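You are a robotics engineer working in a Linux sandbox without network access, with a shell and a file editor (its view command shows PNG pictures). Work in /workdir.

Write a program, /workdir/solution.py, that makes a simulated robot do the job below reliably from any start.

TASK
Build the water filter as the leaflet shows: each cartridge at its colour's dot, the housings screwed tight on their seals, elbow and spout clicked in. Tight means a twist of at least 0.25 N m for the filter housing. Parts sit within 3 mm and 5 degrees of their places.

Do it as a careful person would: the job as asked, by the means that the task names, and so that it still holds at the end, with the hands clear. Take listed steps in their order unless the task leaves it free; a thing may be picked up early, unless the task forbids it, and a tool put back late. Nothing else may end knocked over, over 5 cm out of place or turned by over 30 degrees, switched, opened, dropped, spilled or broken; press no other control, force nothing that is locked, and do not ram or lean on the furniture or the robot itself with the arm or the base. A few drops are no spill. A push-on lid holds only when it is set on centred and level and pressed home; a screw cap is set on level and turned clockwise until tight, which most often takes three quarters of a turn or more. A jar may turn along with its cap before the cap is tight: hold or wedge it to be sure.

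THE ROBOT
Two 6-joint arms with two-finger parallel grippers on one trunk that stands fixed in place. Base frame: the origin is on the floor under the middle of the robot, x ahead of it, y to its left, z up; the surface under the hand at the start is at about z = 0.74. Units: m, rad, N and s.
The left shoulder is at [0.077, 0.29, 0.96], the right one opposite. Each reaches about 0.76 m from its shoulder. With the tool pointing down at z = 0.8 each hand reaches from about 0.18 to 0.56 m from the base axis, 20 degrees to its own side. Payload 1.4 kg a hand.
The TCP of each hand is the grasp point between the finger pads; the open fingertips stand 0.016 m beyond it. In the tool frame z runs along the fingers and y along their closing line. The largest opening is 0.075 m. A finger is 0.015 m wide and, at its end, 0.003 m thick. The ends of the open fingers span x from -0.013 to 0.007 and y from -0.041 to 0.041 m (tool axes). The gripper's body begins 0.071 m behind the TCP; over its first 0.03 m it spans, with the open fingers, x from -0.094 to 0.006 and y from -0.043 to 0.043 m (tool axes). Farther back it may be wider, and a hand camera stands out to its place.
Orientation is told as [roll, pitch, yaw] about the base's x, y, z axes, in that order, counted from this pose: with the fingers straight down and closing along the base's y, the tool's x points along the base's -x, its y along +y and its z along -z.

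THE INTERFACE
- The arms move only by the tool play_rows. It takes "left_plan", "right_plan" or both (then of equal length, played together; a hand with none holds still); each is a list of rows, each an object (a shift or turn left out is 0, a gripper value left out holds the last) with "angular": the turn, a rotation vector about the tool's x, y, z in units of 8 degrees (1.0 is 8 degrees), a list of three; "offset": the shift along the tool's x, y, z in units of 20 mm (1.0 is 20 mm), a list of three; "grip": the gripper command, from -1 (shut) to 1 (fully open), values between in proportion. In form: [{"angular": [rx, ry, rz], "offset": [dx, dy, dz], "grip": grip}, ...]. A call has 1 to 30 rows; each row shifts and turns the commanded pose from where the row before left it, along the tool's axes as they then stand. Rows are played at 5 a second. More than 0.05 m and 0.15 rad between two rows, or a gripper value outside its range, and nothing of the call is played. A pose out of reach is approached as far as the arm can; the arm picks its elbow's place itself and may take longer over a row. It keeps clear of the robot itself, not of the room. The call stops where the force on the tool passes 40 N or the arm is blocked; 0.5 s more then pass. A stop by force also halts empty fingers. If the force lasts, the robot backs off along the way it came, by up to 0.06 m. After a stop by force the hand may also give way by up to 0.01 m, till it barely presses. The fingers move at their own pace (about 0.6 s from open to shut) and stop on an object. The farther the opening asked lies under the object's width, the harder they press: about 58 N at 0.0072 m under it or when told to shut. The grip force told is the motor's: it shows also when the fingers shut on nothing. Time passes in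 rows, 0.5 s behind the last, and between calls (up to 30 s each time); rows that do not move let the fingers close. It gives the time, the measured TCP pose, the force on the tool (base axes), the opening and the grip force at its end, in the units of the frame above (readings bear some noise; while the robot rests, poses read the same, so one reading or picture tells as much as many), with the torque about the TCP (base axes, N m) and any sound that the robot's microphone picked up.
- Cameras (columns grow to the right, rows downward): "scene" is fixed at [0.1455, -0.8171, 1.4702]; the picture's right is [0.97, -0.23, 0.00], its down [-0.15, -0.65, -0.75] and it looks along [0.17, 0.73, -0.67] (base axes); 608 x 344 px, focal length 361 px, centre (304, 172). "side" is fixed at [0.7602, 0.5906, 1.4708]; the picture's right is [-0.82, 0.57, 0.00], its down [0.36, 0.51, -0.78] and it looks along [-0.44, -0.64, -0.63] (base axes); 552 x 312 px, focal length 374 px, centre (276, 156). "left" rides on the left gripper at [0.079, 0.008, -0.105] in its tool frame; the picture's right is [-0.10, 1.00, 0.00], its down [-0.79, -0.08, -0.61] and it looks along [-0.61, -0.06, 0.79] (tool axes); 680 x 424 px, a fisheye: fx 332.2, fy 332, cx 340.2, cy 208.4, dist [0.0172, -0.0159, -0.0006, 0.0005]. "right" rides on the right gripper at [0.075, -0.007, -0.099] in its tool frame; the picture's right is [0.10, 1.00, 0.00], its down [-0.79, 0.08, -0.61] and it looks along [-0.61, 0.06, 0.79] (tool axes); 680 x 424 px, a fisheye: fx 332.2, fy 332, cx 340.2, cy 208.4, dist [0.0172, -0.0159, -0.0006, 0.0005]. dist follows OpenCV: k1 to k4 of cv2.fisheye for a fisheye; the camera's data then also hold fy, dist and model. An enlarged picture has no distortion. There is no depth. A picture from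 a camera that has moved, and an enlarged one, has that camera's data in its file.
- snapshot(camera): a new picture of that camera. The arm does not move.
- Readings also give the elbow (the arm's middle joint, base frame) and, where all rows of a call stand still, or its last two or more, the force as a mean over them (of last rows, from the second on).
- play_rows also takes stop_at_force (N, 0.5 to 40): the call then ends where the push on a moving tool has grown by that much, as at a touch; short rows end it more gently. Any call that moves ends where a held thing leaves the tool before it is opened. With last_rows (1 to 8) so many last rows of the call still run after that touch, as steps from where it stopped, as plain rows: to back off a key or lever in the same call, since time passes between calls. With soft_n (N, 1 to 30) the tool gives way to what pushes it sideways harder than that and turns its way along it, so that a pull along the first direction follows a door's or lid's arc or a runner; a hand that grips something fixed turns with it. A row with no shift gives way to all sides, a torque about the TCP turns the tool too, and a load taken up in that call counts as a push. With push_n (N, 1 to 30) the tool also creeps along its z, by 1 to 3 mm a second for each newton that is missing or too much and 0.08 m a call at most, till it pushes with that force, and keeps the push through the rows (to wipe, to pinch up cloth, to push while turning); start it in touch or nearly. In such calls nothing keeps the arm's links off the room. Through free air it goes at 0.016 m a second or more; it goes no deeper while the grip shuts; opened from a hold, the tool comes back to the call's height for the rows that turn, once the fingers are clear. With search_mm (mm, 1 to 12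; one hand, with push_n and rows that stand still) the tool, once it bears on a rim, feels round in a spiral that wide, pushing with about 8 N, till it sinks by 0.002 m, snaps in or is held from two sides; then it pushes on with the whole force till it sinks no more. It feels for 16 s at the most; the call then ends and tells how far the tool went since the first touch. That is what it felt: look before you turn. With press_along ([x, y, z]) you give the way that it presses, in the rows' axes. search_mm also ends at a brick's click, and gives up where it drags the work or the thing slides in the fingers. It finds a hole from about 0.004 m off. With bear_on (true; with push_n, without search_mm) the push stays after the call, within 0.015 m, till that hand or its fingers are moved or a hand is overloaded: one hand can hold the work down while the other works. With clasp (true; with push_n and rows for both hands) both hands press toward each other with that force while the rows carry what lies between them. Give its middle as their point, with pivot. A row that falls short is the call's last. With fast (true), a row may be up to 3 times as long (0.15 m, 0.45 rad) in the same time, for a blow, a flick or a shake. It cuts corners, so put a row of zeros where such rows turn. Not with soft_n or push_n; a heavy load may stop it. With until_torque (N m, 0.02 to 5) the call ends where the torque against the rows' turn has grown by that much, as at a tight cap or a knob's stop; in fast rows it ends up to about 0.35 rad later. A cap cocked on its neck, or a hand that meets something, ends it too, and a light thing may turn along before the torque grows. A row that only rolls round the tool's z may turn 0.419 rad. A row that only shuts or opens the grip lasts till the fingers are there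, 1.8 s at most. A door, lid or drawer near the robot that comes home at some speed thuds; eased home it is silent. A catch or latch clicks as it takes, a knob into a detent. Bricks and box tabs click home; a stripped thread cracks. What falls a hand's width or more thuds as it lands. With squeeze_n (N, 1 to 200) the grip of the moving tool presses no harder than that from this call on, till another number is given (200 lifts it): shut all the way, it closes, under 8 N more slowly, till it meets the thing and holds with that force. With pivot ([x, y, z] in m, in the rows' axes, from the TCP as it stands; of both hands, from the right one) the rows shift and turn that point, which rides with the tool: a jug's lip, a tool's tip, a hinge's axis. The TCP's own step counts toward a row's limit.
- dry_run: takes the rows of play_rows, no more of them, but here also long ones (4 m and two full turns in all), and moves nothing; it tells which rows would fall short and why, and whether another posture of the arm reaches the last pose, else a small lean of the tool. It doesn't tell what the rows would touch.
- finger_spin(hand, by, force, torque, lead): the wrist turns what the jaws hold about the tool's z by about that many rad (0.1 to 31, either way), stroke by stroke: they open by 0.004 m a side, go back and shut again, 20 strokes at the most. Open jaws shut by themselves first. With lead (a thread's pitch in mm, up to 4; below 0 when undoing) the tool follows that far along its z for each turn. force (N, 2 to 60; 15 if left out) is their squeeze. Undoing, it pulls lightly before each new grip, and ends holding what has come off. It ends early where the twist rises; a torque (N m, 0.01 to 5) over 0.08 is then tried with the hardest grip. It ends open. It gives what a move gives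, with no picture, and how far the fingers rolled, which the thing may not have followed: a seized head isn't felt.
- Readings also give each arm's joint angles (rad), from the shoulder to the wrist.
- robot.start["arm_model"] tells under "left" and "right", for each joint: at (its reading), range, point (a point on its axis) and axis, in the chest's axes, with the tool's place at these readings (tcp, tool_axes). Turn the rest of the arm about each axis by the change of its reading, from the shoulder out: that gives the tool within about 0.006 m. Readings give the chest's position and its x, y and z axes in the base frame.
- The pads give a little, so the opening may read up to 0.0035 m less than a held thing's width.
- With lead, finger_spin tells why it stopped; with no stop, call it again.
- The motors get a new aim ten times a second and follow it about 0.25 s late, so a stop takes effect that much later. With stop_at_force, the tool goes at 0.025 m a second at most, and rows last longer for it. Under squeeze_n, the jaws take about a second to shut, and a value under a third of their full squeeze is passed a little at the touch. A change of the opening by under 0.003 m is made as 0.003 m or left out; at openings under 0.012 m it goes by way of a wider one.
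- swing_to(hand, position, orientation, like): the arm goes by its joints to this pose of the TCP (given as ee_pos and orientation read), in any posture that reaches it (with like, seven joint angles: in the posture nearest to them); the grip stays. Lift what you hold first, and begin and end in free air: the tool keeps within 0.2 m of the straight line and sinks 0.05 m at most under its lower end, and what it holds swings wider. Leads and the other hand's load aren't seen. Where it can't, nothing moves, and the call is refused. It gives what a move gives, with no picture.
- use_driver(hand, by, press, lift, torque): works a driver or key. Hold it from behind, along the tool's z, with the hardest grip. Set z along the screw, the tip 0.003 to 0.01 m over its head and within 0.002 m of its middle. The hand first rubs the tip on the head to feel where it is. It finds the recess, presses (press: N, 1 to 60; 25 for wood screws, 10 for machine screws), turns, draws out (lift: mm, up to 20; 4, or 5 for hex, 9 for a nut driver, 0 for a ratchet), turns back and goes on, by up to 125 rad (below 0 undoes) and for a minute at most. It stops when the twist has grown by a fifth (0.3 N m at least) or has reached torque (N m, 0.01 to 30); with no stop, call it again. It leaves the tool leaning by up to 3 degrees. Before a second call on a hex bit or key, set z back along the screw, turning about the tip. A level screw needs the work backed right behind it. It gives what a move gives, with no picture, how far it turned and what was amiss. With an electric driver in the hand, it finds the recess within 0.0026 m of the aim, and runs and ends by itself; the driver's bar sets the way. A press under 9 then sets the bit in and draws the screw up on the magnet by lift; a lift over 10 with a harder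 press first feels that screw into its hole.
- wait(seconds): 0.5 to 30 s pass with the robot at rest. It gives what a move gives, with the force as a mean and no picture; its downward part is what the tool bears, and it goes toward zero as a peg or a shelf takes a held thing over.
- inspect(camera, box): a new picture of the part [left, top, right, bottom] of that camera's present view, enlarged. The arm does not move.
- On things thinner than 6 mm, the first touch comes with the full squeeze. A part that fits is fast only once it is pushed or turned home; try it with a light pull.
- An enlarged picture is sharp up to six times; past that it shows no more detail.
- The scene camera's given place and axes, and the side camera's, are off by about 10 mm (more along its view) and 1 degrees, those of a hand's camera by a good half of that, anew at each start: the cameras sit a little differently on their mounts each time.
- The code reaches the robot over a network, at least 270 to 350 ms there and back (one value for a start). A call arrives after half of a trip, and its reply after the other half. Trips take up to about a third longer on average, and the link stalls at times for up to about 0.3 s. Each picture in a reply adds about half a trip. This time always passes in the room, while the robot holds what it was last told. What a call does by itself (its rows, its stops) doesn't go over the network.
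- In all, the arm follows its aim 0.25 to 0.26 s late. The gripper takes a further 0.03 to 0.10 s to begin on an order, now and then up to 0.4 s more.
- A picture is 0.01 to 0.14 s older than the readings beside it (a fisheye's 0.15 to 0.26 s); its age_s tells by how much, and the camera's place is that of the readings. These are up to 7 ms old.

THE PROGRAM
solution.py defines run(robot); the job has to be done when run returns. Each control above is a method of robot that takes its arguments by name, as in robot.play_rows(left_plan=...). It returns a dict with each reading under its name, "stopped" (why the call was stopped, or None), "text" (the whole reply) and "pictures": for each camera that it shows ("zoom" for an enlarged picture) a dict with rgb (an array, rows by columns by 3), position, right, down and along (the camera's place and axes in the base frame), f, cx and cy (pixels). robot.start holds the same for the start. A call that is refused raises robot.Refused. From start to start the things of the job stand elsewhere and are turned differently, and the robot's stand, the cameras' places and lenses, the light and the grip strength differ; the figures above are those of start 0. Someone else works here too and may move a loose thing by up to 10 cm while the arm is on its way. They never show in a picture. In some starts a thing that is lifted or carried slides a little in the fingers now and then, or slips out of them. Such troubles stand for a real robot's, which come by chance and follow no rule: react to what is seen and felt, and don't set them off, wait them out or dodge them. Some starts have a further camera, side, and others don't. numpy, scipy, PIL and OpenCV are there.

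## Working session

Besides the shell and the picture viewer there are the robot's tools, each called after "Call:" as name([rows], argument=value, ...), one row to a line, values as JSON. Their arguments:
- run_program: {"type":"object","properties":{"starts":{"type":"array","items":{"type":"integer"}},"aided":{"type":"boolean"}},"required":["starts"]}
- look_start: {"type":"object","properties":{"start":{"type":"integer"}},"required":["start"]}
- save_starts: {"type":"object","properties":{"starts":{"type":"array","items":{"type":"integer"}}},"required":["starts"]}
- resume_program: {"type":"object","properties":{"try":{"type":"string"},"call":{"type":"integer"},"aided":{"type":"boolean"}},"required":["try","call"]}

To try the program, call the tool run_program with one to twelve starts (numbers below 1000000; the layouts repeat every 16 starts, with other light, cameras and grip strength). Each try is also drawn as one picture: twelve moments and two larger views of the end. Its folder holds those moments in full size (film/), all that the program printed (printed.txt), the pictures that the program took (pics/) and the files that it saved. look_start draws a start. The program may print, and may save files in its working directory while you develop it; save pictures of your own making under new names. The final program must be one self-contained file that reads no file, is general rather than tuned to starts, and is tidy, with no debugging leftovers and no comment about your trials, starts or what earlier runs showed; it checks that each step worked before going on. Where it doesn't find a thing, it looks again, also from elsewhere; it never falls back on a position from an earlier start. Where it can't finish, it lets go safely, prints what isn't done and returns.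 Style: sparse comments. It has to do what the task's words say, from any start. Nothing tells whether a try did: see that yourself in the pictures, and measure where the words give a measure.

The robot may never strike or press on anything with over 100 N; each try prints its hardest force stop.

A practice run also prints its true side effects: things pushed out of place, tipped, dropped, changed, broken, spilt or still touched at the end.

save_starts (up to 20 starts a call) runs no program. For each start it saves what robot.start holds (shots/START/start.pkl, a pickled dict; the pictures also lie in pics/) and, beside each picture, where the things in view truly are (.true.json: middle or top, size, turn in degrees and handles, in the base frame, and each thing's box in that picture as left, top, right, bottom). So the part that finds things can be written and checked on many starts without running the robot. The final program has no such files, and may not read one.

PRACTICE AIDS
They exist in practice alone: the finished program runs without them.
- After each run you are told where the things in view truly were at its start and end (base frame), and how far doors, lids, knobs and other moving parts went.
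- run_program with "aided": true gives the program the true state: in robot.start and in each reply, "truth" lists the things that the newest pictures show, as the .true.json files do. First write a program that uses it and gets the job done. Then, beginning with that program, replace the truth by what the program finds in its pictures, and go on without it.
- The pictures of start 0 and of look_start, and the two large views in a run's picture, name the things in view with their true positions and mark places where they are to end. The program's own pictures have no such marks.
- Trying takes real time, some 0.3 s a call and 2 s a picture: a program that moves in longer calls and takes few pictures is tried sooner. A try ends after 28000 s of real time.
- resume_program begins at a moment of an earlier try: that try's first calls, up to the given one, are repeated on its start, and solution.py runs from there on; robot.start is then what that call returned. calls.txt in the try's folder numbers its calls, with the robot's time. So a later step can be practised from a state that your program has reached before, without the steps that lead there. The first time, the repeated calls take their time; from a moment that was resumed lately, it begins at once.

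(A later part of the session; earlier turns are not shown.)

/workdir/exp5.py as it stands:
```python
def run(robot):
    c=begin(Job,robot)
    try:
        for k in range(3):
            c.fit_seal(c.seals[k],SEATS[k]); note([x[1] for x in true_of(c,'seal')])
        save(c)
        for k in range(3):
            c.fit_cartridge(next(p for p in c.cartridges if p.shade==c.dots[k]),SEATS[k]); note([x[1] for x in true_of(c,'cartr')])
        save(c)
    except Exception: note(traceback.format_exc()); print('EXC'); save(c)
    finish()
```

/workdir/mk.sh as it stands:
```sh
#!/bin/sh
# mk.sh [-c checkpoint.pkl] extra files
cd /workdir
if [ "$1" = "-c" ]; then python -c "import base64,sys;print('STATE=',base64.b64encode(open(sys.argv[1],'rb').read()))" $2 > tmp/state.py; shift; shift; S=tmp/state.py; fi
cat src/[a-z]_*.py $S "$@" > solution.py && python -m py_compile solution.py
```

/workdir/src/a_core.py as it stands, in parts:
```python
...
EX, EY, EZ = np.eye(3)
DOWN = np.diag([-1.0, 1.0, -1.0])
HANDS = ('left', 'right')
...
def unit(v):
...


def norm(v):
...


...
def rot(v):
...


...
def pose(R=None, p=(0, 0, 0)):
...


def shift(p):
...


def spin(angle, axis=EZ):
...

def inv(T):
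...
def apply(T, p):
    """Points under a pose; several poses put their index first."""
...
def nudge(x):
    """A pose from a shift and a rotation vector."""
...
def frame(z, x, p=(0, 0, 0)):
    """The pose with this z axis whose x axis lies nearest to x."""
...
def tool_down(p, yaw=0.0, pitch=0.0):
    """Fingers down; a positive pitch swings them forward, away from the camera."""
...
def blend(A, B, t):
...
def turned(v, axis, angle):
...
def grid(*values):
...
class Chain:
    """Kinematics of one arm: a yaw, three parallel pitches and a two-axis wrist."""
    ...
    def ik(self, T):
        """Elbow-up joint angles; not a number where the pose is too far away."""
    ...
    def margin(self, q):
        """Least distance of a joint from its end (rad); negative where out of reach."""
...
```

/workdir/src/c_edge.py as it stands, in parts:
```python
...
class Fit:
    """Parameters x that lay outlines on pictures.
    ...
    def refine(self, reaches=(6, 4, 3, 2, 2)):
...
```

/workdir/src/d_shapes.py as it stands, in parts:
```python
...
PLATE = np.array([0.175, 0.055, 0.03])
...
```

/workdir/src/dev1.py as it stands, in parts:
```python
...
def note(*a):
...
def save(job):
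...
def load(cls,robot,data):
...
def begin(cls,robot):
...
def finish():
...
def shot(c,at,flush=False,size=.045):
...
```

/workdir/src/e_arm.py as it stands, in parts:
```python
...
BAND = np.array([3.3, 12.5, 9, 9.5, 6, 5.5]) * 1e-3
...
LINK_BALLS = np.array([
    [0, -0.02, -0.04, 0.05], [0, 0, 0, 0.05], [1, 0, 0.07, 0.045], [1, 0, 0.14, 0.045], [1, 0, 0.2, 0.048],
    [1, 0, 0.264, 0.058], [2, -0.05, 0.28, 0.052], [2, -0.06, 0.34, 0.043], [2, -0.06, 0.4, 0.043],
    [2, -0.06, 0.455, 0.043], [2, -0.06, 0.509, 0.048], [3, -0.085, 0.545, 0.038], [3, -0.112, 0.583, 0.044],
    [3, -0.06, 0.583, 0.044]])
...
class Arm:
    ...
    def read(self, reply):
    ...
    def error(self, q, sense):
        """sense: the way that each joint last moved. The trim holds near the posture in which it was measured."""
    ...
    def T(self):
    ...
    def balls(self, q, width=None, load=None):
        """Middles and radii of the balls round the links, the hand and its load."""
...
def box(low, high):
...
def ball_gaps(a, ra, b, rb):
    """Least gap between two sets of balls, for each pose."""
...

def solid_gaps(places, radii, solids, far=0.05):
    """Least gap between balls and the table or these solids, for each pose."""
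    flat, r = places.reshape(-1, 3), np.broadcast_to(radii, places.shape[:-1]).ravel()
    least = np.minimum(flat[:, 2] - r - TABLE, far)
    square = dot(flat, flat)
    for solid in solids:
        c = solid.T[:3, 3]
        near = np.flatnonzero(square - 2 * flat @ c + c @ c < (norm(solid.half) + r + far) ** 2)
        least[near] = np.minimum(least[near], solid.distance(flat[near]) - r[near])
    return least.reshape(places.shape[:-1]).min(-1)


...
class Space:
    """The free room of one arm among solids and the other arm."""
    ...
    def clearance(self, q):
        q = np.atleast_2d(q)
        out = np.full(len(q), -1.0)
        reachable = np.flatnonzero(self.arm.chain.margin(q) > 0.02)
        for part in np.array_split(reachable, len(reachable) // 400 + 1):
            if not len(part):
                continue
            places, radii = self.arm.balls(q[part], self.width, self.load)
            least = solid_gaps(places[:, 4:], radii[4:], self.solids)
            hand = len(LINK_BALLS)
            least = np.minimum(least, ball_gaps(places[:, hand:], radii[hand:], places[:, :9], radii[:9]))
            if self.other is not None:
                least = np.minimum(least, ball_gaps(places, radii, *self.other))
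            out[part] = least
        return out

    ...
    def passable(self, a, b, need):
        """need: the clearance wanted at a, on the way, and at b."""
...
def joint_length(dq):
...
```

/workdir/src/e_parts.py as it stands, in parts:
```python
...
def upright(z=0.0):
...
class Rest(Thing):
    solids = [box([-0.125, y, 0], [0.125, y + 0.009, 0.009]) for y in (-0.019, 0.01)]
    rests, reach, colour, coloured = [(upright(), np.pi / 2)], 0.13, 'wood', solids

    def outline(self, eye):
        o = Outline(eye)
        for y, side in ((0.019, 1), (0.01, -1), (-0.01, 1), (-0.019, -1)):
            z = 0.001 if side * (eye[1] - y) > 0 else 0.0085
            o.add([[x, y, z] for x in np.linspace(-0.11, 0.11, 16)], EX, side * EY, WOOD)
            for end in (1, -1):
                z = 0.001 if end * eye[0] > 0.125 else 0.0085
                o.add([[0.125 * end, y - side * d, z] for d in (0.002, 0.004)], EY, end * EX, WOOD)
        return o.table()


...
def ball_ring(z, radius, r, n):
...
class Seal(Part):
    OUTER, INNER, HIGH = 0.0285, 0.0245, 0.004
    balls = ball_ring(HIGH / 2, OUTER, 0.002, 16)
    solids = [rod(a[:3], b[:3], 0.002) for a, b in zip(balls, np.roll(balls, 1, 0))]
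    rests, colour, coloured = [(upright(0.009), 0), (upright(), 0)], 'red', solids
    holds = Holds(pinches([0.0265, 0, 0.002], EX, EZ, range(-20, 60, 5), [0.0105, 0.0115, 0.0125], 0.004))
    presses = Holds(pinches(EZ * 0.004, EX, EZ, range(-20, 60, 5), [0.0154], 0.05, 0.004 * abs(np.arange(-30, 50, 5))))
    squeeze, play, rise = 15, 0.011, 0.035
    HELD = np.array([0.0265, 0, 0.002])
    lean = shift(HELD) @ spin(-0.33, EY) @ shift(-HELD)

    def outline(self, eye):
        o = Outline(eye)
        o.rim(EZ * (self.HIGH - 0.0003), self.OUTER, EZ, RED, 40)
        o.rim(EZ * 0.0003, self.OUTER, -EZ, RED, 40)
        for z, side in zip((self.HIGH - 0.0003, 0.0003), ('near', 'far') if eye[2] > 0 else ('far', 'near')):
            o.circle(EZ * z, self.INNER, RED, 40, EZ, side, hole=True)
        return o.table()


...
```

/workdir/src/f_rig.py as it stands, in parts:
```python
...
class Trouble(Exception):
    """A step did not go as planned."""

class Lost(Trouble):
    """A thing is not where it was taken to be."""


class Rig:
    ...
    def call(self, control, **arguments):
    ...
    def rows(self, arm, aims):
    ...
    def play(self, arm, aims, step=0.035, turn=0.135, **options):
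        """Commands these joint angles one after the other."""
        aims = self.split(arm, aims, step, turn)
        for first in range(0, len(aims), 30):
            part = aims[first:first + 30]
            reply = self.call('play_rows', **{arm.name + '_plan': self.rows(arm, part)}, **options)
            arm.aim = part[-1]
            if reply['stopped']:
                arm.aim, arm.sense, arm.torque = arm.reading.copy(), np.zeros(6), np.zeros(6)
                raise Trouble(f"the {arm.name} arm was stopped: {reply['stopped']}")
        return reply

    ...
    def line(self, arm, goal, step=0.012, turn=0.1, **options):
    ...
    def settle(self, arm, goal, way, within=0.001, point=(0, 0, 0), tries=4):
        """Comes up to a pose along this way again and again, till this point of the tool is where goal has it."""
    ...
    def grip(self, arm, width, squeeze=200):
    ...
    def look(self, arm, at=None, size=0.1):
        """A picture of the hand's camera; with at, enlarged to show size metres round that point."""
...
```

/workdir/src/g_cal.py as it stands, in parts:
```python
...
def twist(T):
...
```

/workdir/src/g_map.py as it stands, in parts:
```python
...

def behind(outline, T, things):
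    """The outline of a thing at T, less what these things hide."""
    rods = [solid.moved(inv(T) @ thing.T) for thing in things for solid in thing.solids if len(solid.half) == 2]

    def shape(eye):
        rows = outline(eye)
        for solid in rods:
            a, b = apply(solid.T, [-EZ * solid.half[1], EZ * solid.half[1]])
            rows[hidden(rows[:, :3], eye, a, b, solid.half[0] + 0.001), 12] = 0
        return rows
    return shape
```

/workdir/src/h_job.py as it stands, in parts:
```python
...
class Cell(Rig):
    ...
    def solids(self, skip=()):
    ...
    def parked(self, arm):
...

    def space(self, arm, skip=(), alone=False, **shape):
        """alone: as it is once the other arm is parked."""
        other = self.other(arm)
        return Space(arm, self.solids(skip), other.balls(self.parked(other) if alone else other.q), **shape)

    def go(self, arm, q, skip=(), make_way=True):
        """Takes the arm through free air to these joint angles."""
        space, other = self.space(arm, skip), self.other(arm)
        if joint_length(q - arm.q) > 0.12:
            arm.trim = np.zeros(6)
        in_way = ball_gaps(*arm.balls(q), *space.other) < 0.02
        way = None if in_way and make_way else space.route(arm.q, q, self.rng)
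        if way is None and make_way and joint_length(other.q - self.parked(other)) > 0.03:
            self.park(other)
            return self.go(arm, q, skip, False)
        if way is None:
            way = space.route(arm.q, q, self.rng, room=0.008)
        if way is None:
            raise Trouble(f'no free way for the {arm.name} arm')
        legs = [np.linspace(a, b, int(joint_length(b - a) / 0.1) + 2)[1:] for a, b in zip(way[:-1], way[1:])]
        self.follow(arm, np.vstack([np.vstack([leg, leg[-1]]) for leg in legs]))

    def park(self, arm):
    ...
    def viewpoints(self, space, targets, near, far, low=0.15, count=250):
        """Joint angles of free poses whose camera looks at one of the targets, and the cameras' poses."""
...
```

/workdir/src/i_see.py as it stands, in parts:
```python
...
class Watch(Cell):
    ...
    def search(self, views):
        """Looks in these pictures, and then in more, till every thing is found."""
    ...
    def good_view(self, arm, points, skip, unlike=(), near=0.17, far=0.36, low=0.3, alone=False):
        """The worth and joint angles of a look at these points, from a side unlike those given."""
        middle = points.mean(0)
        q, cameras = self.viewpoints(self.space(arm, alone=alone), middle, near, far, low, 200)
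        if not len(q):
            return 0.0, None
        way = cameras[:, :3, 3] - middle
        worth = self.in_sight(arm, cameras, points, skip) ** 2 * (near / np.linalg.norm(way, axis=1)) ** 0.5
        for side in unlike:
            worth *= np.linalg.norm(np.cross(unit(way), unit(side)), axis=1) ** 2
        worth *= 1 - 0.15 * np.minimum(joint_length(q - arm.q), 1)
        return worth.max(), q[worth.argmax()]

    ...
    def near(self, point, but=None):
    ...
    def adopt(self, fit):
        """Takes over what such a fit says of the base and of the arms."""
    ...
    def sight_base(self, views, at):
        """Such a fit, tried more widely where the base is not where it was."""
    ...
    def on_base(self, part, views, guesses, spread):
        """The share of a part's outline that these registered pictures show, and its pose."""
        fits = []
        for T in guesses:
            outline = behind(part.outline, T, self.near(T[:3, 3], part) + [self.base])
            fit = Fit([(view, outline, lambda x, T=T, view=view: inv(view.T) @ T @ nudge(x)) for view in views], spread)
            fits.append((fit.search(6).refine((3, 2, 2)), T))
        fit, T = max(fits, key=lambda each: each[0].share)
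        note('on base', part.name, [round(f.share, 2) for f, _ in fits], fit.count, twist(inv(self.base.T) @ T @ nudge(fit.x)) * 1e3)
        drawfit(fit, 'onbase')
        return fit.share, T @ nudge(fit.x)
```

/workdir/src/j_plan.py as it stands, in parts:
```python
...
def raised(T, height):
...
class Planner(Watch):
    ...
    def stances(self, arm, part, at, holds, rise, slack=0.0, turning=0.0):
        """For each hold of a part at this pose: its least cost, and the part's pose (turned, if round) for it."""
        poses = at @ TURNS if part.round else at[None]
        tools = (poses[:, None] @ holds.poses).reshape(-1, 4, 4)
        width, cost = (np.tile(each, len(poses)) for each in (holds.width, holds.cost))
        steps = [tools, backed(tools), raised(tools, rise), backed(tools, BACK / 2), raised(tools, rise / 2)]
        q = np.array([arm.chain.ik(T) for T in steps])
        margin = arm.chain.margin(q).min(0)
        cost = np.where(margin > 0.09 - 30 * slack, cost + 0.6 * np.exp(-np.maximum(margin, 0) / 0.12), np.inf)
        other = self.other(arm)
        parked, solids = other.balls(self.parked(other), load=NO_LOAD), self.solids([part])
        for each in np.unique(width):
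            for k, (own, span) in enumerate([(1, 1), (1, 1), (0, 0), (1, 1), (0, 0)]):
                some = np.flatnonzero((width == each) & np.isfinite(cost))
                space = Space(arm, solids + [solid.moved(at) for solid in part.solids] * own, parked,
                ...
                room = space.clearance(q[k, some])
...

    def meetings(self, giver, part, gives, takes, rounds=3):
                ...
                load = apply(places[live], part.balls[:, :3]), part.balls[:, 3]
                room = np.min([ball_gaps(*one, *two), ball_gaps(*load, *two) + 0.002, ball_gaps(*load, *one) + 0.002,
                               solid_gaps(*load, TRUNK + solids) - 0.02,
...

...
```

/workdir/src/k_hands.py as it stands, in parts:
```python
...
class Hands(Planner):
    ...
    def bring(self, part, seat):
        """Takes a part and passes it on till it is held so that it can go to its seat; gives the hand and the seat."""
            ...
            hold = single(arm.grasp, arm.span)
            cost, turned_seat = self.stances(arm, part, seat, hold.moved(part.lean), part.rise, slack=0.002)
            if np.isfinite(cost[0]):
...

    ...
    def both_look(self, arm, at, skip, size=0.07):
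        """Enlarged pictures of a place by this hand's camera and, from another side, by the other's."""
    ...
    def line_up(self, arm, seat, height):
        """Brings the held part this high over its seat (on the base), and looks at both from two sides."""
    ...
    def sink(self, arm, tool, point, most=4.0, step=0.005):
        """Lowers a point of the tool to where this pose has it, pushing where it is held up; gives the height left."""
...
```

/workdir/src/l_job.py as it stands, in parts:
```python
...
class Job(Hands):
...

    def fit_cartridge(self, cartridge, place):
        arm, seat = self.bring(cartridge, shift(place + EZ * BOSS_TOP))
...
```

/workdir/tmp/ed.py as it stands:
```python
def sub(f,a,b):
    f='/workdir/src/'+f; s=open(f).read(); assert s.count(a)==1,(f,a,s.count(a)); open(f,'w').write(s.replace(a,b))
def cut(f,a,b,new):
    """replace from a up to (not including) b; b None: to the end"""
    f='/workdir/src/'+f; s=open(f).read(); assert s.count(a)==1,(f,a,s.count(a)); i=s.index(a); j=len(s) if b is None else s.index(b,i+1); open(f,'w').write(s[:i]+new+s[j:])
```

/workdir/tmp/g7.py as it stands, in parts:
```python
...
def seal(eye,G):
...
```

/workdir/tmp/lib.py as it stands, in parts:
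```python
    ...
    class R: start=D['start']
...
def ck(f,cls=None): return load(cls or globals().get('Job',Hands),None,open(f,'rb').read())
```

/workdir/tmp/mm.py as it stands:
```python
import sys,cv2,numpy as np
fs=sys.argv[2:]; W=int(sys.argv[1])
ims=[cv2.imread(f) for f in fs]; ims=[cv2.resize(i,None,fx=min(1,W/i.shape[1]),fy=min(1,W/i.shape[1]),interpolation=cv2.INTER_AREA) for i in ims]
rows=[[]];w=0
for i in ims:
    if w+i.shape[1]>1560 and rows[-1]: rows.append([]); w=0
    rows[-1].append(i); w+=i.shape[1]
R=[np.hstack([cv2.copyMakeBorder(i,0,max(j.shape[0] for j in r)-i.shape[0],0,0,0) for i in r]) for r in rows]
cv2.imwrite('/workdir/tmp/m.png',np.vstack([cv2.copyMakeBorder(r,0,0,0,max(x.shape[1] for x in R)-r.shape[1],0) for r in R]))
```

```bash
cd /workdir
cat > exp6.py <<'E'
def run(robot):
    c=begin(Job,robot); L,R=c.left,c.right; rng=np.random.default_rng(0); OUT=[]
    try:
        for w,T0 in ((.016,tool_down([.38,0.02,1.0],-1.2,1.0)),(.075,tool_down([.36,0.0,.98],-.6,.3))):
            c.park(R); c.grip(L,w); c.grip(R,w); c.go(L,L.chain.ik(T0)); c.go(R,R.chain.ik(tool_down([.36,-.22,1.02],.8,.6)))
            lb=L.balls(L.q); n=0
            while n<150:
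                Rm=Rotation.random(random_state=rng).as_matrix()
                P=pose(Rm,L.T[:3,3]+rng.normal(0,.03,3)-rng.uniform(0,.1)*L.T[:3,2]*(n%2)); d=unit(unit(rng.normal(size=3))*.7+Rm[:,2])
                A=shift(-.12*d)@P; qa,qp=R.chain.ik(A),R.chain.ik(P)
                if min(R.chain.margin(qa),R.chain.margin(qp))<.1 or ball_gaps(*R.balls(qp),*lb)>0.0: continue
                sp=c.space(R)
                if sp.clearance(qa)[0]<.04 or not sp.passable(R.q,qa,(.04,.04,.04)): continue
                way=np.vstack([np.linspace(R.q,qa,7)[1:],R.chain.ik(blend(A,P,np.arange(1,25)/24))])
                aims=way-R.error(way,0*R.sense)
                r=c.call('dry_run',right_plan=c.rows(R,aims)); n+=1
                OUT.append(dict(w=w,left=L.reading.copy(),leftaim=L.aim.copy(),aims=aims,text=r['text']))
                if n<3: note(r['text'][:600])
        save(c)
    except Exception: note(traceback.format_exc()); print('EXC'); save(c)
    pickle.dump(OUT,open('probe.pkl','wb'))
    finish()
E
sh mk.sh -c runs/022_start20/ck0040.pkl src/dev1.py exp6.py
```

```text
(no output)
```

Call:
resume_program(try="runs/022_start20", call=40)

```text
start 20: the program ran to its end; ended at 346 s after 309 calls; force stops 0; side effects: none; picture: runs/026_start20/film.png
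truly, at the start (base frame, m): water filter base middle [0.491, 0.054, 0.77], turned -89.0 degrees; red seal middle [0.36, 0.074, 0.751], turned -90.0 degrees; white filter cartridge middle [0.456, -0.34, 0.789], turned 118.0 degrees; red seal middle [0.36, -0.016, 0.751], turned -90.0 degrees; black filter cartridge middle [0.372, -0.185, 0.789], turned -150.0 degrees; red seal middle [0.36, -0.106, 0.751], turned -90.0 degrees; green filter cartridge middle [0.357, -0.326, 0.789], turned 12.0 degrees; filter housing middle [0.356, 0.335, 0.769], turned 27.0 degrees; filter housing middle [0.505, 0.492, 0.769], turned 94.0 degrees; filter housing middle [0.508, 0.314, 0.769], turned 20.0 degrees; swan-neck spout middle [0.558, -0.195, 0.747], turned -94.0 degrees; blue inlet elbow middle [0.569, -0.308, 0.748], turned -119.0 degrees; wooden rest middle [0.36, -0.016, 0.744], turned -90.0 degrees; leaflet middle [0.718, 0.142, 0.873], turned -91.0 degrees
truly, at the end (base frame, m): water filter base middle [0.491, 0.054, 0.77], turned -89.0 degrees; red seal middle [0.36, 0.074, 0.751], turned -90.0 degrees; white filter cartridge middle [0.456, -0.34, 0.789], turned 118.0 degrees; red seal middle [0.36, -0.016, 0.751], turned -90.0 degrees; black filter cartridge middle [0.372, -0.185, 0.789], turned -150.0 degrees; red seal middle [0.36, -0.106, 0.751], turned -90.0 degrees; green filter cartridge middle [0.357, -0.326, 0.789], turned 12.0 degrees; filter housing middle [0.356, 0.335, 0.769], turned 27.0 degrees; filter housing middle [0.505, 0.492, 0.769], turned 94.0 degrees; filter housing middle [0.508, 0.314, 0.769], turned 20.0 degrees; swan-neck spout middle [0.558, -0.195, 0.747], turned -94.0 degrees; blue inlet elbow middle [0.569, -0.308, 0.748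], turned -119.0 degrees; wooden rest middle [0.36, -0.016, 0.744], turned -90.0 degrees; leaflet middle [0.718, 0.142, 0.873], turned -91.0 degrees
```

```bash
cd /workdir; cat runs/026_start20/note.txt
```

```text
[45] every row is in reach
[46] every row is in reach
[200] every row is in reach
[201] right hand would fall short: row 30 (row 30: the arm would meet the other arm; short by 0.005 m and 0.0 rad; no clear posture reaches the last pose from here; it does with the tool turned by [0.262, -0.035, 0.035] rad about the base axes)
[349] CHECKPOINT
```

```bash
cd /workdir && cat > tmp/a1.py <<'E'
exec(open('/workdir/tmp/lib.py').read())
import re
c=ck('runs/026_start20/ck0349.pkl'); L,R=c.arms; P=pickle.load(open('runs/026_start20/probe.pkl','rb'))
L.chain=L.motors; R.chain=R.motors
def kind(i): return f'link{i}' if i<14 else 'tip' if (i-14)%20<11 and i<54 else 'finger' if i<54 else 'body' if i<66 else 'motor' if i==66 else 'cam'
res={}; free={}
for p in P:
    m=re.search(r'row (\d+): ([^;]*); short by ([\d.]+) m',p['text']); lb=L.balls(p['leftaim'],p['w'])
    k=int(m.group(1))-1 if m else 29
    a,ra=R.balls(p['aims'][k],p['w']); D=np.linalg.norm(a[:,None]-lb[0],axis=-1)-ra[:,None]-lb[1]; i,j=np.unravel_index(D.argmin(),D.shape)
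    if m and 'other arm' not in m.group(2): print(m.group(2)); continue
    (res if m else free).setdefault((p['w'],*sorted([kind(i),kind(j)])),[]).append(round(D.min()*1000))
for k in sorted(set(res)|set(free)): print(k,'stop',sorted(res.get(k,[])),'free',sorted(free.get(k,[]))[:8])
E
python tmp/a1.py
```

```text
(0.016, 'body', 'body') stop [-32, -31] free [-33, -31, -30, -29, -28, -28, -27, -27]
(0.016, 'body', 'cam') stop [] free [-41, -40, -37, -34, -31, -26, -26, -25]
(0.016, 'body', 'finger') stop [-25, -21, -19] free [-32, -27, -25, -23, -22, -22, -22, -21]
(0.016, 'body', 'motor') stop [] free [-30, -26, -26, -23, -22]
(0.016, 'body', 'tip') stop [] free [-27, -27, -23, -21, -19, -19, -19, -19]
(0.016, 'cam', 'finger') stop [-15] free [-29, -26]
(0.016, 'cam', 'tip') stop [-33] free [-32, -27, -22, -21]
(0.016, 'finger', 'finger') stop [] free [-14, -11, -9, -9, -8, -7, -6, -1]
(0.016, 'finger', 'tip') stop [] free [-14, -12, -12, -10, -10, -10, -9, -8]
(0.016, 'motor', 'tip') stop [] free [-23]
(0.016, 'tip', 'tip') stop [-10] free [-7, -5, -5, -4, -4, -4]
(0.075, 'body', 'body') stop [-33, -27, -27, -23, -21, -20] free [-35, -34, -34, -32, -29, -29, -28, -27]
(0.075, 'body', 'cam') stop [-41, -35, -34] free [-44, -39, -38, -32, -28, -28, -28, -28]
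(0.075, 'body', 'finger') stop [-24, -23, -20, -19, -19, -19, -17, -17] free [-28, -27, -26, -25, -25, -24, -24, -23]
(0.075, 'body', 'link12') stop [-20, -19, -17, -16, -16] free []
(0.075, 'body', 'link13') stop [-17] free []
(0.075, 'body', 'motor') stop [] free [-36, -28, -27, -18]
(0.075, 'body', 'tip') stop [-21, -20, -18, -16, -13, -12, -9] free [-20, -19, -10, -9]
(0.075, 'cam', 'finger') stop [-28, -19, -18, -18, -15] free [-30]
(0.075, 'cam', 'link12') stop [] free [-11]
(0.075, 'cam', 'tip') stop [-29, -28, -25, -25, -23, -23, -22, -21, -21, -20, -19, -14, -11] free [-33, -30, -28, -28, -28, -26, -25, -9]
(0.075, 'finger', 'finger') stop [] free [-20, -14]
(0.075, 'finger', 'link13') stop [-17, -13, -12] free []
(0.075, 'finger', 'tip') stop [] free [-14, -9, -7, -7, -5]
(0.075, 'link10', 'tip') stop [-4, -1] free []
(0.075, 'link12', 'link12') stop [-6] free []
(0.075, 'link12', 'tip') stop [-20, -17, -15, -15, -14, -10] free []
(0.075, 'link13', 'tip') stop [-19, -18, -13, -13, -11, -11, -8] free []
(0.075, 'tip', 'tip') stop [] free [-6]
```

```bash
cd /workdir && cat > tmp/a1.py <<'E'
exec(open('/workdir/tmp/lib.py').read())
import re
c=ck('runs/026_start20/ck0349.pkl'); L,R=c.arms; P=pickle.load(open('runs/026_start20/probe.pkl','rb'))
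L.chain=L.motors; R.chain=R.motors
def kind(i): return f'link{i}' if i<14 else 'tip' if (i-14)%20<11 and i<54 else 'finger' if i<54 else 'body' if i<66 else 'motor' if i==66 else 'cam'
def gaps(ql,qr,wl,wr):
    lb=L.balls(ql,wl); a,ra=R.balls(qr,wr); D=np.linalg.norm(a[:,None]-lb[0],axis=-1)-ra[:,None]-lb[1]; return D
def show(D,n=5):
    best={}
    for i in range(len(D)):
        for j in range(len(D)):
            k=kind(i),kind(j); best[k]=min(best.get(k,9),D[i,j])
    return [(k,round(v*1e3)) for k,v in sorted(best.items(),key=lambda kv:kv[1])[:n]]
print(show(gaps(np.array([0.216, .808, 1.323, .969, 1.436, 1.538]),np.array([1.075, .686, 1.337, .576, 2.213, 1.421]),.015,.075),12))
l=[x for x in pickle.load(open('runs/024_start20/log.pkl','rb')) if x['n']==105][0]['r']; print(show(gaps(*[np.array(l[h+'_joint angles'])[Chain.USED] for h in HANDS],.05,.075),12))
S=[];F=[]
for p in P:
    m=re.search(r'row (\d+): ([^;]*); short by ([\d.]+) m',p['text'])
    k=int(m.group(1))-1 if m else 29
    D=gaps(p['leftaim'],p['aims'][k],p['w'],p['w']); g=round(1e3*min(D[:14].min(),D[:,:14].min())); (S if m else F).append(g)
print(sorted(S)); print(sorted(F)[:40])
E
python tmp/a1.py
```

```text
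[(('link12', 'link5'), 26), (('tip', 'body'), 32), (('link12', 'link7'), 37), (('link12', 'link6'), 41), (('link12', 'link8'), 46), (('link12', 'link4'), 49), (('link11', 'link5'), 52), (('tip', 'link9'), 53), (('finger', 'body'), 55), (('body', 'cam'), 57), (('tip', 'link10'), 58), (('cam', 'link9'), 60)]
[(('link12', 'link5'), 8), (('link12', 'link4'), 9), (('link11', 'link5'), 20), (('link11', 'link4'), 25), (('link10', 'link5'), 30), (('link12', 'link3'), 38), (('link10', 'link4'), 40), (('link12', 'link6'), 43), (('link13', 'link4'), 44), (('finger', 'cam'), 45), (('tip', 'cam'), 48), (('link12', 'link7'), 50)]
[-21, -20, -20, -19, -19, -19, -18, -18, -17, -17, -17, -17, -17, -16, -16, -16, -16, -16, -15, -15, -14, -14, -14, -14, -14, -14, -13, -13, -13, -13, -12, -12, -12, -12, -11, -11, -11, -11, -11, -11, -10, -10, -10, -10, -10, -9, -9, -9, -8, -8, -8, -8, -8, -8, -7, -7, -7, -7, -7, -6, -6, -6, -6, -6, -5, -5, -4, -4, -4, -3, -1, -1, -1, 0, 3]
[-18, -18, -16, -14, -14, -12, -11, -11, -11, -9, -8, -7, -7, -7, -6, -6, -6, -5, -5, -5, -5, -4, -4, -4, -4, -4, -4, -4, -4, -3, -2, -2, -1, -1, -1, -1, -1, 0, 0, 0]
```

```bash
cd /workdir && python - <<'E'
exec(open('/workdir/tmp/ed.py').read())
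sub('e_arm.py','''def solid_gaps(''','''def arm_gaps(a, ra, b, rb):
    """The same for the two arms, whose links the robot keeps farther apart than their hands."""
    padded = lambda r: r + 0.013 * (np.arange(len(r)) < len(LINK_BALLS))
    return ball_gaps(a, padded(ra), b, padded(rb))


def solid_gaps(''')
sub('e_arm.py',"least = np.minimum(least, ball_gaps(places, radii, *self.other))","least = np.minimum(least, arm_gaps(places, radii, *self.other))")
sub('h_job.py',"in_way = ball_gaps(","in_way = arm_gaps(")
sub('j_plan.py',"np.min([ball_gaps(*one, *two),","np.min([arm_gaps(*one, *two),")
sub('f_rig.py','''                raise Trouble(f"the {arm.name} arm was stopped: {reply['stopped']}")
''','''                raise Stopped(f"the {arm.name} arm was stopped: {reply['stopped']}")
            if 'out of reach' in reply['text']:
                arm.aim = arm.reading + np.clip(arm.aim - arm.reading, -BAND, BAND)
                raise Trouble(f'the {arm.name} arm fell short')
''')
sub('f_rig.py','''class Lost(''','''class Stopped(Trouble):
    """The robot ended a move, at a force or torque or at a slip."""


class Lost(''')
sub('h_job.py','''    def space(self, arm, skip=(), alone=False, **shape):
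        """alone: as it is once the other arm is parked."""
        other = self.other(arm)
        return Space(arm, self.solids(skip), other.balls(self.parked(other) if alone else other.q), **shape)
''','''    def space(self, arm, skip=(), alone=False, berth=0.0, **shape):
        """alone: as it is once the other arm is parked; berth: more room for that arm."""
        other = self.other(arm)
        places, radii = other.balls(self.parked(other) if alone else other.q)
        return Space(arm, self.solids(skip), (places, radii + berth), **shape)
''')
sub('i_see.py',"self.viewpoints(self.space(arm, alone=alone), middle","self.viewpoints(self.space(arm, alone=alone, berth=0.02), middle")
sub('e_parts.py',"OUTER, INNER, HIGH = 0.0285, 0.0245, 0.004","OUTER, INNER, HIGH = 0.0285, 0.0249, 0.004")
cut('e_parts.py',"    presses = Holds","    squeeze, play, rise = 15","")
sub('e_parts.py',"spin(-0.33, EY)","spin(-0.19, EY)")
sub('g_map.py',"solid.half[0] + 0.001), 12] = 0","solid.half[0] + grow), 12] = 0")
sub('g_map.py',"def behind(outline, T, things):","def behind(outline, T, things, grow=0.001):")
cut('i_see.py',"        fits = []\n        for T in guesses","        note('on base'",'''        def laid(T, reach):
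            outline = behind(part.outline, T, self.near(T[:3, 3], part) + [self.base], 0.0003)
            fit = Fit([(view, outline, lambda x, view=view: inv(view.T) @ T @ nudge(x)) for view in views], spread)
            fit.search(reach).refine((3, 2, 2))
            return fit, T @ nudge(fit.x)

        fits = [laid(laid(T, 8)[1], 4) for T in guesses]
        fit, T = max(fits, key=lambda each: each[0].share * each[0].count ** 0.25)
''')
sub('i_see.py',"twist(inv(self.base.T) @ T @ nudge(fit.x)) * 1e3)","twist(inv(self.base.T) @ T) * 1e3)")
sub('i_see.py',"return fit.share, T @ nudge(fit.x)","return fit.share, T")
cut('l_job.py',"TIPS = ","    def fit_cartridge",'''TIP_CORNERS = np.stack(grid([0.006, -0.005], [-0.002, 0.002], [0.0154]), 1)


def leaning_tools():
    """Orientations of a hand that points about downward."""
    azimuth, lean, roll = (np.radians(a) for a in grid(range(0, 360, 30), range(5, 56, 10), range(0, 360, 15)))
    return pose(rot(lean[:, None] * turned(EX, EZ, azimuth))) @ spin(roll) @ pose(DOWN)


class Job(Hands):
    """Builds the filter. Seats are poses in the base's frame."""

    def fit_seal(self, seal, place):
        """Loops the ring's far side over the boss, draws it up to the wall and drops it."""
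        seat = shift(place + EZ * PLATE[2])
        arm, over = self.bring(seal, raised(seat, 0.021))
        self.line_up(arm, over @ seal.lean, 0.018)
        at = apply(self.base.T, place + EZ * 0.042)

        def tool(out, height):
            """The held side this far from the boss's axis, and this high."""
            return self.base.T @ over @ shift([out, 0, height - over[2, 3]] - seal.HELD) @ seal.lean @ arm.grasp

        self.line(arm, tool(0.0245, 0.063))
        self.settle(arm, tool(0.0245, 0.0585), -EZ, 0.0008)
        for step in ((0.0245, 0.0515), (0.0275, 0.0505)):
            self.line(arm, tool(*step), 0.003, free=False)
            note('lasso', (apply(inv(self.base.T @ over) @ arm.T @ inv(arm.grasp), seal.HELD) + EZ * over[2, 3]) * 1e3)
        self.grip(arm, arm.width + 0.006)
        arm.held, seal.mounted, seal.T = None, True, self.base.T @ seat
        self.line(arm, raised(arm.T, 0.035), 0.008)
        for _ in range(5):
            top = self.seal_top(arm, seal, seat)
            if top[2] < seat[2, 3] + seal.HIGH + 0.002:
                return
            arm = self.press_seal(seal, seat, top, arm)
        raise Trouble('a seal does not lie flat')

    def seal_top(self, arm, seal, seat):
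        """The highest point of a ring on its boss."""
        at = apply(self.base.T @ seat, EZ * 0.008)
        views = self.both_look(arm, at, [seal, self.base], 0.06)
        self.adopt(self.sight_base(views, at))
        cocked = [raised(seat, 0.008) @ spin(0.22, turned(EX, EZ, a)) for a in np.arange(5) * 0.4 * np.pi]
        share, T = self.on_base(seal, views, self.base.T @ np.array([seat, *cocked]), [0.0007, 0.0007, 0.003, 0.08, 0.08, 1e-6])
        if share < 0.4:
            raise Lost(seal)
        ring = apply(inv(self.base.T) @ T, ball_ring(seal.HIGH, seal.HELD[0], 0, 72)[:, :3])
        return ring[ring[:, 2].argmax()]

    def press_seal(self, seal, seat, top, first):
        """Pushes the high side of a cocked ring down with a fingertip."""
        out = unit((top - seat[:3, 3]) * [1, 1, 0])
        spot = lambda height: apply(self.base.T, seat[:3, 3] * [1, 1, 0] + 0.0265 * out + height * EZ)
        turns = leaning_tools()
        corners = TIP_CORNERS[apply(turns, TIP_CORNERS)[..., 2].argmin(1)]
        tools = shift(spot(0.039)) @ turns @ shift(-corners)
        options = []
        for arm in self.arms:
            q = arm.chain.ik(np.array([tools, raised(tools, 0.04)]))
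            margin = arm.chain.margin(q).min(0)
            room = self.space(arm, [seal, self.base], alone=True, width=0.0).clearance(q[0])
            rub = self.space(arm, [seal], alone=True, width=0.0).clearance(q[0])
            cost = 0.6 * np.exp(-np.maximum(margin, 0) / 0.12) - 300 * np.minimum(rub, 0.001) + 0.5 * joint_length(q[1] - arm.q)
            cost = np.where((margin > 0.06) & (room > 0.005), cost + 0.2 * (arm is not first), np.inf)
            options.append((cost.min(), arm, cost.argmin(), rub[cost.argmin()]))
        cost, arm, k, rub = min(options, key=lambda option: option[0])
        note('press', arm.name, cost, rub, top, turns[k][:3, 2])
        if not np.isfinite(cost):
            raise Trouble('no way was found to press the seal down')
        goal = lambda height: shift(spot(height)) @ turns[k] @ shift(-corners[k])
        self.grip(arm, 0.0, 10)
        self.go(arm, arm.chain.ik(goal(0.08)))
        self.line(arm, goal(0.062))
        self.adopt(self.sight_base([self.look(arm, spot(0.04), 0.07)], spot(0.04)))
        self.settle(arm, goal(max(top[2], 0.046) + 0.004), -EZ, 0.0007, corners[k])
        note('left', self.sink(arm, goal(0.036), corners[k], 2.5), arm.width)
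        shot(self, spot(0.04), True)
        self.line(arm, raised(arm.T, 0.04))
        return arm

''')
E
sh mk.sh -c runs/022_start20/ck0040.pkl src/dev1.py exp5.py
```

```text
(no output)
```

Call:
resume_program(try="runs/022_start20", call=40, aided=true)

```text
start 20: the program ran to its end; ended at 117 s after 11 calls; force stops 0; side effects: filter seal0 is still touched; picture: runs/027_start20/film.png
truly, at the start (base frame, m): water filter base middle [0.491, 0.054, 0.77], turned -89.0 degrees; red seal middle [0.36, 0.074, 0.751], turned -90.0 degrees; white filter cartridge middle [0.456, -0.34, 0.789], turned 118.0 degrees; red seal middle [0.36, -0.016, 0.751], turned -90.0 degrees; black filter cartridge middle [0.372, -0.185, 0.789], turned -150.0 degrees; red seal middle [0.36, -0.106, 0.751], turned -90.0 degrees; green filter cartridge middle [0.357, -0.326, 0.789], turned 12.0 degrees; filter housing middle [0.356, 0.335, 0.769], turned 27.0 degrees; filter housing middle [0.505, 0.492, 0.769], turned 94.0 degrees; filter housing middle [0.508, 0.314, 0.769], turned 20.0 degrees; swan-neck spout middle [0.558, -0.195, 0.747], turned -94.0 degrees; blue inlet elbow middle [0.569, -0.308, 0.748], turned -119.0 degrees; wooden rest middle [0.36, -0.016, 0.744], turned -90.0 degrees; leaflet middle [0.718, 0.142, 0.873], turned -91.0 degrees
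truly, at the end (base frame, m): water filter base middle [0.491, 0.054, 0.77], turned -89.0 degrees; red seal middle [0.361, 0.075, 0.781], turned -90.0 degrees; white filter cartridge middle [0.456, -0.34, 0.789], turned 118.0 degrees; red seal middle [0.36, -0.016, 0.751], turned -90.0 degrees; black filter cartridge middle [0.372, -0.185, 0.789], turned -150.0 degrees; red seal middle [0.36, -0.106, 0.751], turned -90.0 degrees; green filter cartridge middle [0.357, -0.326, 0.789], turned 12.0 degrees; filter housing middle [0.356, 0.335, 0.769], turned 27.0 degrees; filter housing middle [0.505, 0.492, 0.769], turned 94.0 degrees; filter housing middle [0.508, 0.314, 0.769], turned 20.0 degrees; swan-neck spout middle [0.558, -0.195, 0.747], turned -94.0 degrees; blue inlet elbow middle [0.569, -0.308, 0.748], turned -119.0 degrees; wooden rest middle [0.36, -0.016, 0.744], turned -90.0 degrees; leaflet middle [0.718, 0.142, 0.873], turned -91.0 degrees
EXC
```

```bash
cd /workdir; grep -v "\] base " runs/027_start20/note.txt | cut -c1-170 | head -120
```

```text
[43] pick seal left 0.57 [-0.7336  0.9068  0.    ]
[49] seize [ 0.6949  0.3093  0.6105  0.2476  2.4046 -0.6922] 0.0045 0.004
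[51] gauge 0.65 51 [ -0.5808  -0.1508  -1.9699   6.2437 -25.1843  -0.7718] []
[51] Traceback (most recent call last):
  File "solution.py", line 2286, in run
    c.fit_seal(c.seals[k],SEATS[k]); note([x[1] for x in true_of(c,'seal')])
    ~~~~~~~~~~^^^^^^^^^^^^^^^^^^^^^
  File "solution.py", line 2123, in fit_seal
    arm, over = self.bring(seal, raised(seat, 0.021))
                ~~~~~~~~~~^^^^^^^^^^^^^^^^^^^^^^^^^^^
  File "solution.py", line 1997, in bring
    self.hand_over(arm, part, *self.best_meeting(arm, part, hold, ends))
                               ~~~~~~~~~~~~~~~~~^^^^^^^^^^^^^^^^^^^^^^^
  File "solution.py", line 1971, in best_meeting
    raise Trouble(f'no way was found to pass the {part.name} to the other hand')
<run_path>.Trouble: no way was found to pass the seal to the other hand

[51] CHECKPOINT
```

```bash
cd /workdir && python - <<'E'
exec(open('/workdir/tmp/ed.py').read())
sub('e_parts.py',"0.0285, 0.0249, 0.004","0.0285, 0.0245, 0.004")
sub('l_job.py',"self.bring(seal, raised(seat, 0.021))\n        self.line_up(arm, over @ seal.lean, 0.018)","self.bring(seal, raised(seat, 0.025))\n        self.line_up(arm, over @ seal.lean, 0.014)")
sub('k_hands.py',"slack=0.002","slack=0.003")
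sub('j_plan.py',"0.09 - 30 * slack","0.09 - 20 * slack")
E
sh mk.sh -c runs/022_start20/ck0040.pkl src/dev1.py exp5.py
```

```text
(no output)
```

Call:
resume_program(try="runs/022_start20", call=40, aided=true)

```text
start 20: the program ran to its end; ended at 120 s after 12 calls; force stops 0; side effects: none; picture: runs/028_start20/film.png
truly, at the start (base frame, m): water filter base middle [0.491, 0.054, 0.77], turned -89.0 degrees; red seal middle [0.36, 0.074, 0.751], turned -90.0 degrees; white filter cartridge middle [0.456, -0.34, 0.789], turned 118.0 degrees; red seal middle [0.36, -0.016, 0.751], turned -90.0 degrees; black filter cartridge middle [0.372, -0.185, 0.789], turned -150.0 degrees; red seal middle [0.36, -0.106, 0.751], turned -90.0 degrees; green filter cartridge middle [0.357, -0.326, 0.789], turned 12.0 degrees; filter housing middle [0.356, 0.335, 0.769], turned 27.0 degrees; filter housing middle [0.505, 0.492, 0.769], turned 94.0 degrees; filter housing middle [0.508, 0.314, 0.769], turned 20.0 degrees; swan-neck spout middle [0.558, -0.195, 0.747], turned -94.0 degrees; blue inlet elbow middle [0.569, -0.308, 0.748], turned -119.0 degrees; wooden rest middle [0.36, -0.016, 0.744], turned -90.0 degrees; leaflet middle [0.718, 0.142, 0.873], turned -91.0 degrees
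truly, at the end (base frame, m): water filter base middle [0.491, 0.054, 0.77], turned -89.0 degrees; red seal middle [0.356, 0.077, 0.751], turned -89.0 degrees; white filter cartridge middle [0.456, -0.34, 0.789], turned 118.0 degrees; red seal middle [0.358, -0.015, 0.751], turned -89.0 degrees; black filter cartridge middle [0.372, -0.185, 0.789], turned -150.0 degrees; red seal middle [0.36, -0.105, 0.751], turned -89.0 degrees; green filter cartridge middle [0.357, -0.326, 0.789], turned 12.0 degrees; filter housing middle [0.356, 0.335, 0.769], turned 27.0 degrees; filter housing middle [0.505, 0.492, 0.769], turned 94.0 degrees; filter housing middle [0.508, 0.314, 0.769], turned 20.0 degrees; swan-neck spout middle [0.558, -0.195, 0.747], turned -94.0 degrees; blue inlet elbow middle [0.569, -0.308, 0.748], turned -119.0 degrees; wooden rest middle [0.358, -0.015, 0.744], turned -89.0 degrees; leaflet middle [0.718, 0.142, 0.873], turned -91.0 degrees
EXC
```

```bash
cd /workdir; grep -v "\] base " runs/028_start20/note.txt | cut -c1-150 | head -120
```

```text
[43] pick seal left 0.86 [-1.8448  1.3361  0.    ]
[50] seize [ 0.5455  0.6232  0.8869  3.1966  0.0532 -0.9456] 0.0087 0.004
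[52] Traceback (most recent call last):
  File "solution.py", line 2286, in run
    c.fit_seal(c.seals[k],SEATS[k]); note([x[1] for x in true_of(c,'seal')])
    ~~~~~~~~~~^^^^^^^^^^^^^^^^^^^^^
  File "solution.py", line 2123, in fit_seal
    arm, over = self.bring(seal, raised(seat, 0.025))
                ~~~~~~~~~~^^^^^^^^^^^^^^^^^^^^^^^^^^^
  File "solution.py", line 1990, in bring
    self.pick(part, *self.best_pick(part, ends))
    ~~~~~~~~~^^^^^^^^^^^^^^^^^^^^^^^^^^^^^^^^^^^
  File "solution.py", line 2009, in pick
    self.seize(arm, part, grasp, width)
    ~~~~~~~~~~^^^^^^^^^^^^^^^^^^^^^^^^^
  File "solution.py", line 2025, in seize
    raise Lost(part)
<run_path>.Lost: <<run_path>.Seal object at 0x7f5f99972660>

[52] CHECKPOINT
```

```bash
cd /workdir && ls runs/028_start20/pics runs/028_start20/film | tr '\n' ' '; cat > tmp/a1.py <<'E'
exec(open('/workdir/tmp/lib.py').read())
c=ck('runs/028_start20/ck0052.pkl'); a=c.left; T=inv(c.rest.T)@a.T@shift(EZ*.04); print(T, apply(inv(c.rest.T),c.seals[0].T[:3,3]))
E
python tmp/a1.py; python tmp/mm.py 760 $(ls runs/028_start20/pics/*zoom.png | tail -1) runs/024_start20/f050_gauge.jpg
```

```text
runs/028_start20/film: 00_97s.png 01_97s.png 02_105s.png 03_105s.png 04_105s.png 05_112s.png 06_112s.png 07_118s.png 08_118s.png 09_118s.png 10_120s.png 11_120s.png  runs/028_start20/pics: 055_left.json 055_left.png 059_zoom.json 059_zoom.png [[-0.0028  1.      0.0045  0.1203]
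 [ 0.9867  0.0035 -0.1626  0.0071]
 [-0.1626  0.004  -0.9867  0.0181]
 [ 0.      0.      0.      1.    ]] [0.0915 0.0026 0.009 ]
```

View /workdir/tmp/m.png

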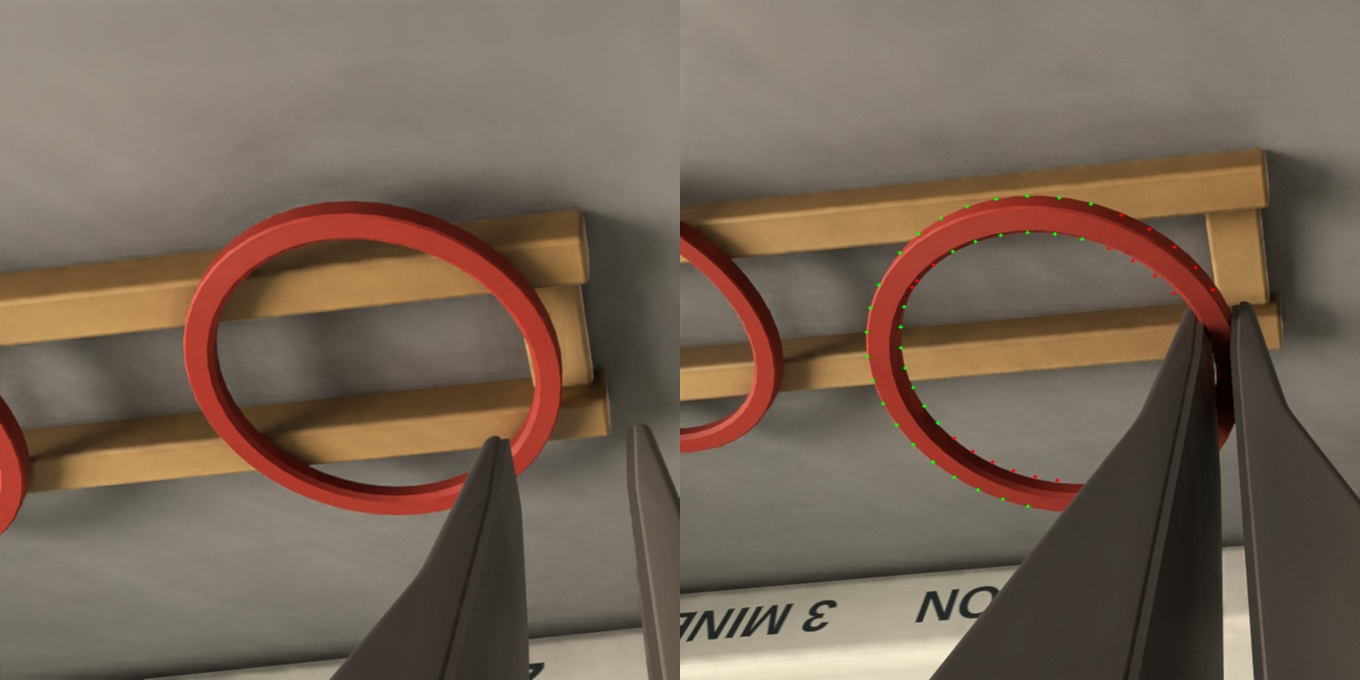

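```bash
cd /workdir && python - <<'E'
exec(open('/workdir/tmp/ed.py').read())
sub('e_parts.py','''    solids = [box([-0.125, y, 0], [0.125, y + 0.009, 0.009]) for y in (-0.019, 0.01)]
    rests, reach, colour, coloured = [(upright(), np.pi / 2)], 0.13, 'wood', solids
''','''    coloured = [box([-0.125, y, 0], [0.125, y + 0.009, 0.009]) for y in (-0.019, 0.01)]
    solids = coloured + [box([x, -0.01, 0], [x + 0.012, 0.01, 0.012]) for x in (-0.125, 0.113)]
    rests, reach, colour = [(upright(), np.pi / 2)], 0.13, 'wood'
''')
E
sh mk.sh -c runs/022_start20/ck0040.pkl src/dev1.py exp5.py
```

```text
(no output)
```

Call:
resume_program(try="runs/022_start20", call=40, aided=true)

```text
start 20: the program ran to its end; ended at 97 s after 0 calls; force stops 0; side effects: none; picture: runs/029_start20/film.png
truly, at the start (base frame, m): water filter base middle [0.491, 0.054, 0.77], turned -89.0 degrees; red seal middle [0.36, 0.074, 0.751], turned -90.0 degrees; white filter cartridge middle [0.456, -0.34, 0.789], turned 118.0 degrees; red seal middle [0.36, -0.016, 0.751], turned -90.0 degrees; black filter cartridge middle [0.372, -0.185, 0.789], turned -150.0 degrees; red seal middle [0.36, -0.106, 0.751], turned -90.0 degrees; green filter cartridge middle [0.357, -0.326, 0.789], turned 12.0 degrees; filter housing middle [0.356, 0.335, 0.769], turned 27.0 degrees; filter housing middle [0.505, 0.492, 0.769], turned 94.0 degrees; filter housing middle [0.508, 0.314, 0.769], turned 20.0 degrees; swan-neck spout middle [0.558, -0.195, 0.747], turned -94.0 degrees; blue inlet elbow middle [0.569, -0.308, 0.748], turned -119.0 degrees; wooden rest middle [0.36, -0.016, 0.744], turned -90.0 degrees; leaflet middle [0.718, 0.142, 0.873], turned -91.0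 degrees
truly, at the end (base frame, m): water filter base middle [0.491, 0.054, 0.77], turned -89.0 degrees; red seal middle [0.36, 0.074, 0.751], turned -90.0 degrees; white filter cartridge middle [0.456, -0.34, 0.789], turned 118.0 degrees; red seal middle [0.36, -0.016, 0.751], turned -90.0 degrees; black filter cartridge middle [0.372, -0.185, 0.789], turned -150.0 degrees; red seal middle [0.36, -0.106, 0.751], turned -90.0 degrees; green filter cartridge middle [0.357, -0.326, 0.789], turned 12.0 degrees; filter housing middle [0.356, 0.335, 0.769], turned 27.0 degrees; filter housing middle [0.505, 0.492, 0.769], turned 94.0 degrees; filter housing middle [0.508, 0.314, 0.769], turned 20.0 degrees; swan-neck spout middle [0.558, -0.195, 0.747], turned -94.0 degrees; blue inlet elbow middle [0.569, -0.308, 0.748], turned -119.0 degrees; wooden rest middle [0.36, -0.016, 0.744], turned -90.0 degrees; leaflet middle [0.718, 0.142, 0.873], turned -91.0 degrees
EXC
```

```bash
cd /workdir; grep -v "\] base " runs/029_start20/note.txt | cut -c1-150 | head -120
```

```text
[40] Traceback (most recent call last):
  File "solution.py", line 2287, in run
    c.fit_seal(c.seals[k],SEATS[k]); note([x[1] for x in true_of(c,'seal')])
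    ~~~~~~~~~~^^^^^^^^^^^^^^^^^^^^^
  File "solution.py", line 2124, in fit_seal
    arm, over = self.bring(seal, raised(seat, 0.025))
                ~~~~~~~~~~^^^^^^^^^^^^^^^^^^^^^^^^^^^
  File "solution.py", line 1991, in bring
    self.pick(part, *self.best_pick(part, ends))
                     ~~~~~~~~~~~~~~^^^^^^^^^^^^
  File "solution.py", line 1962, in best_pick
    raise Trouble(f'no way was found to take the {part.name}')
<run_path>.Trouble: no way was found to take the seal

[40] CHECKPOINT
```

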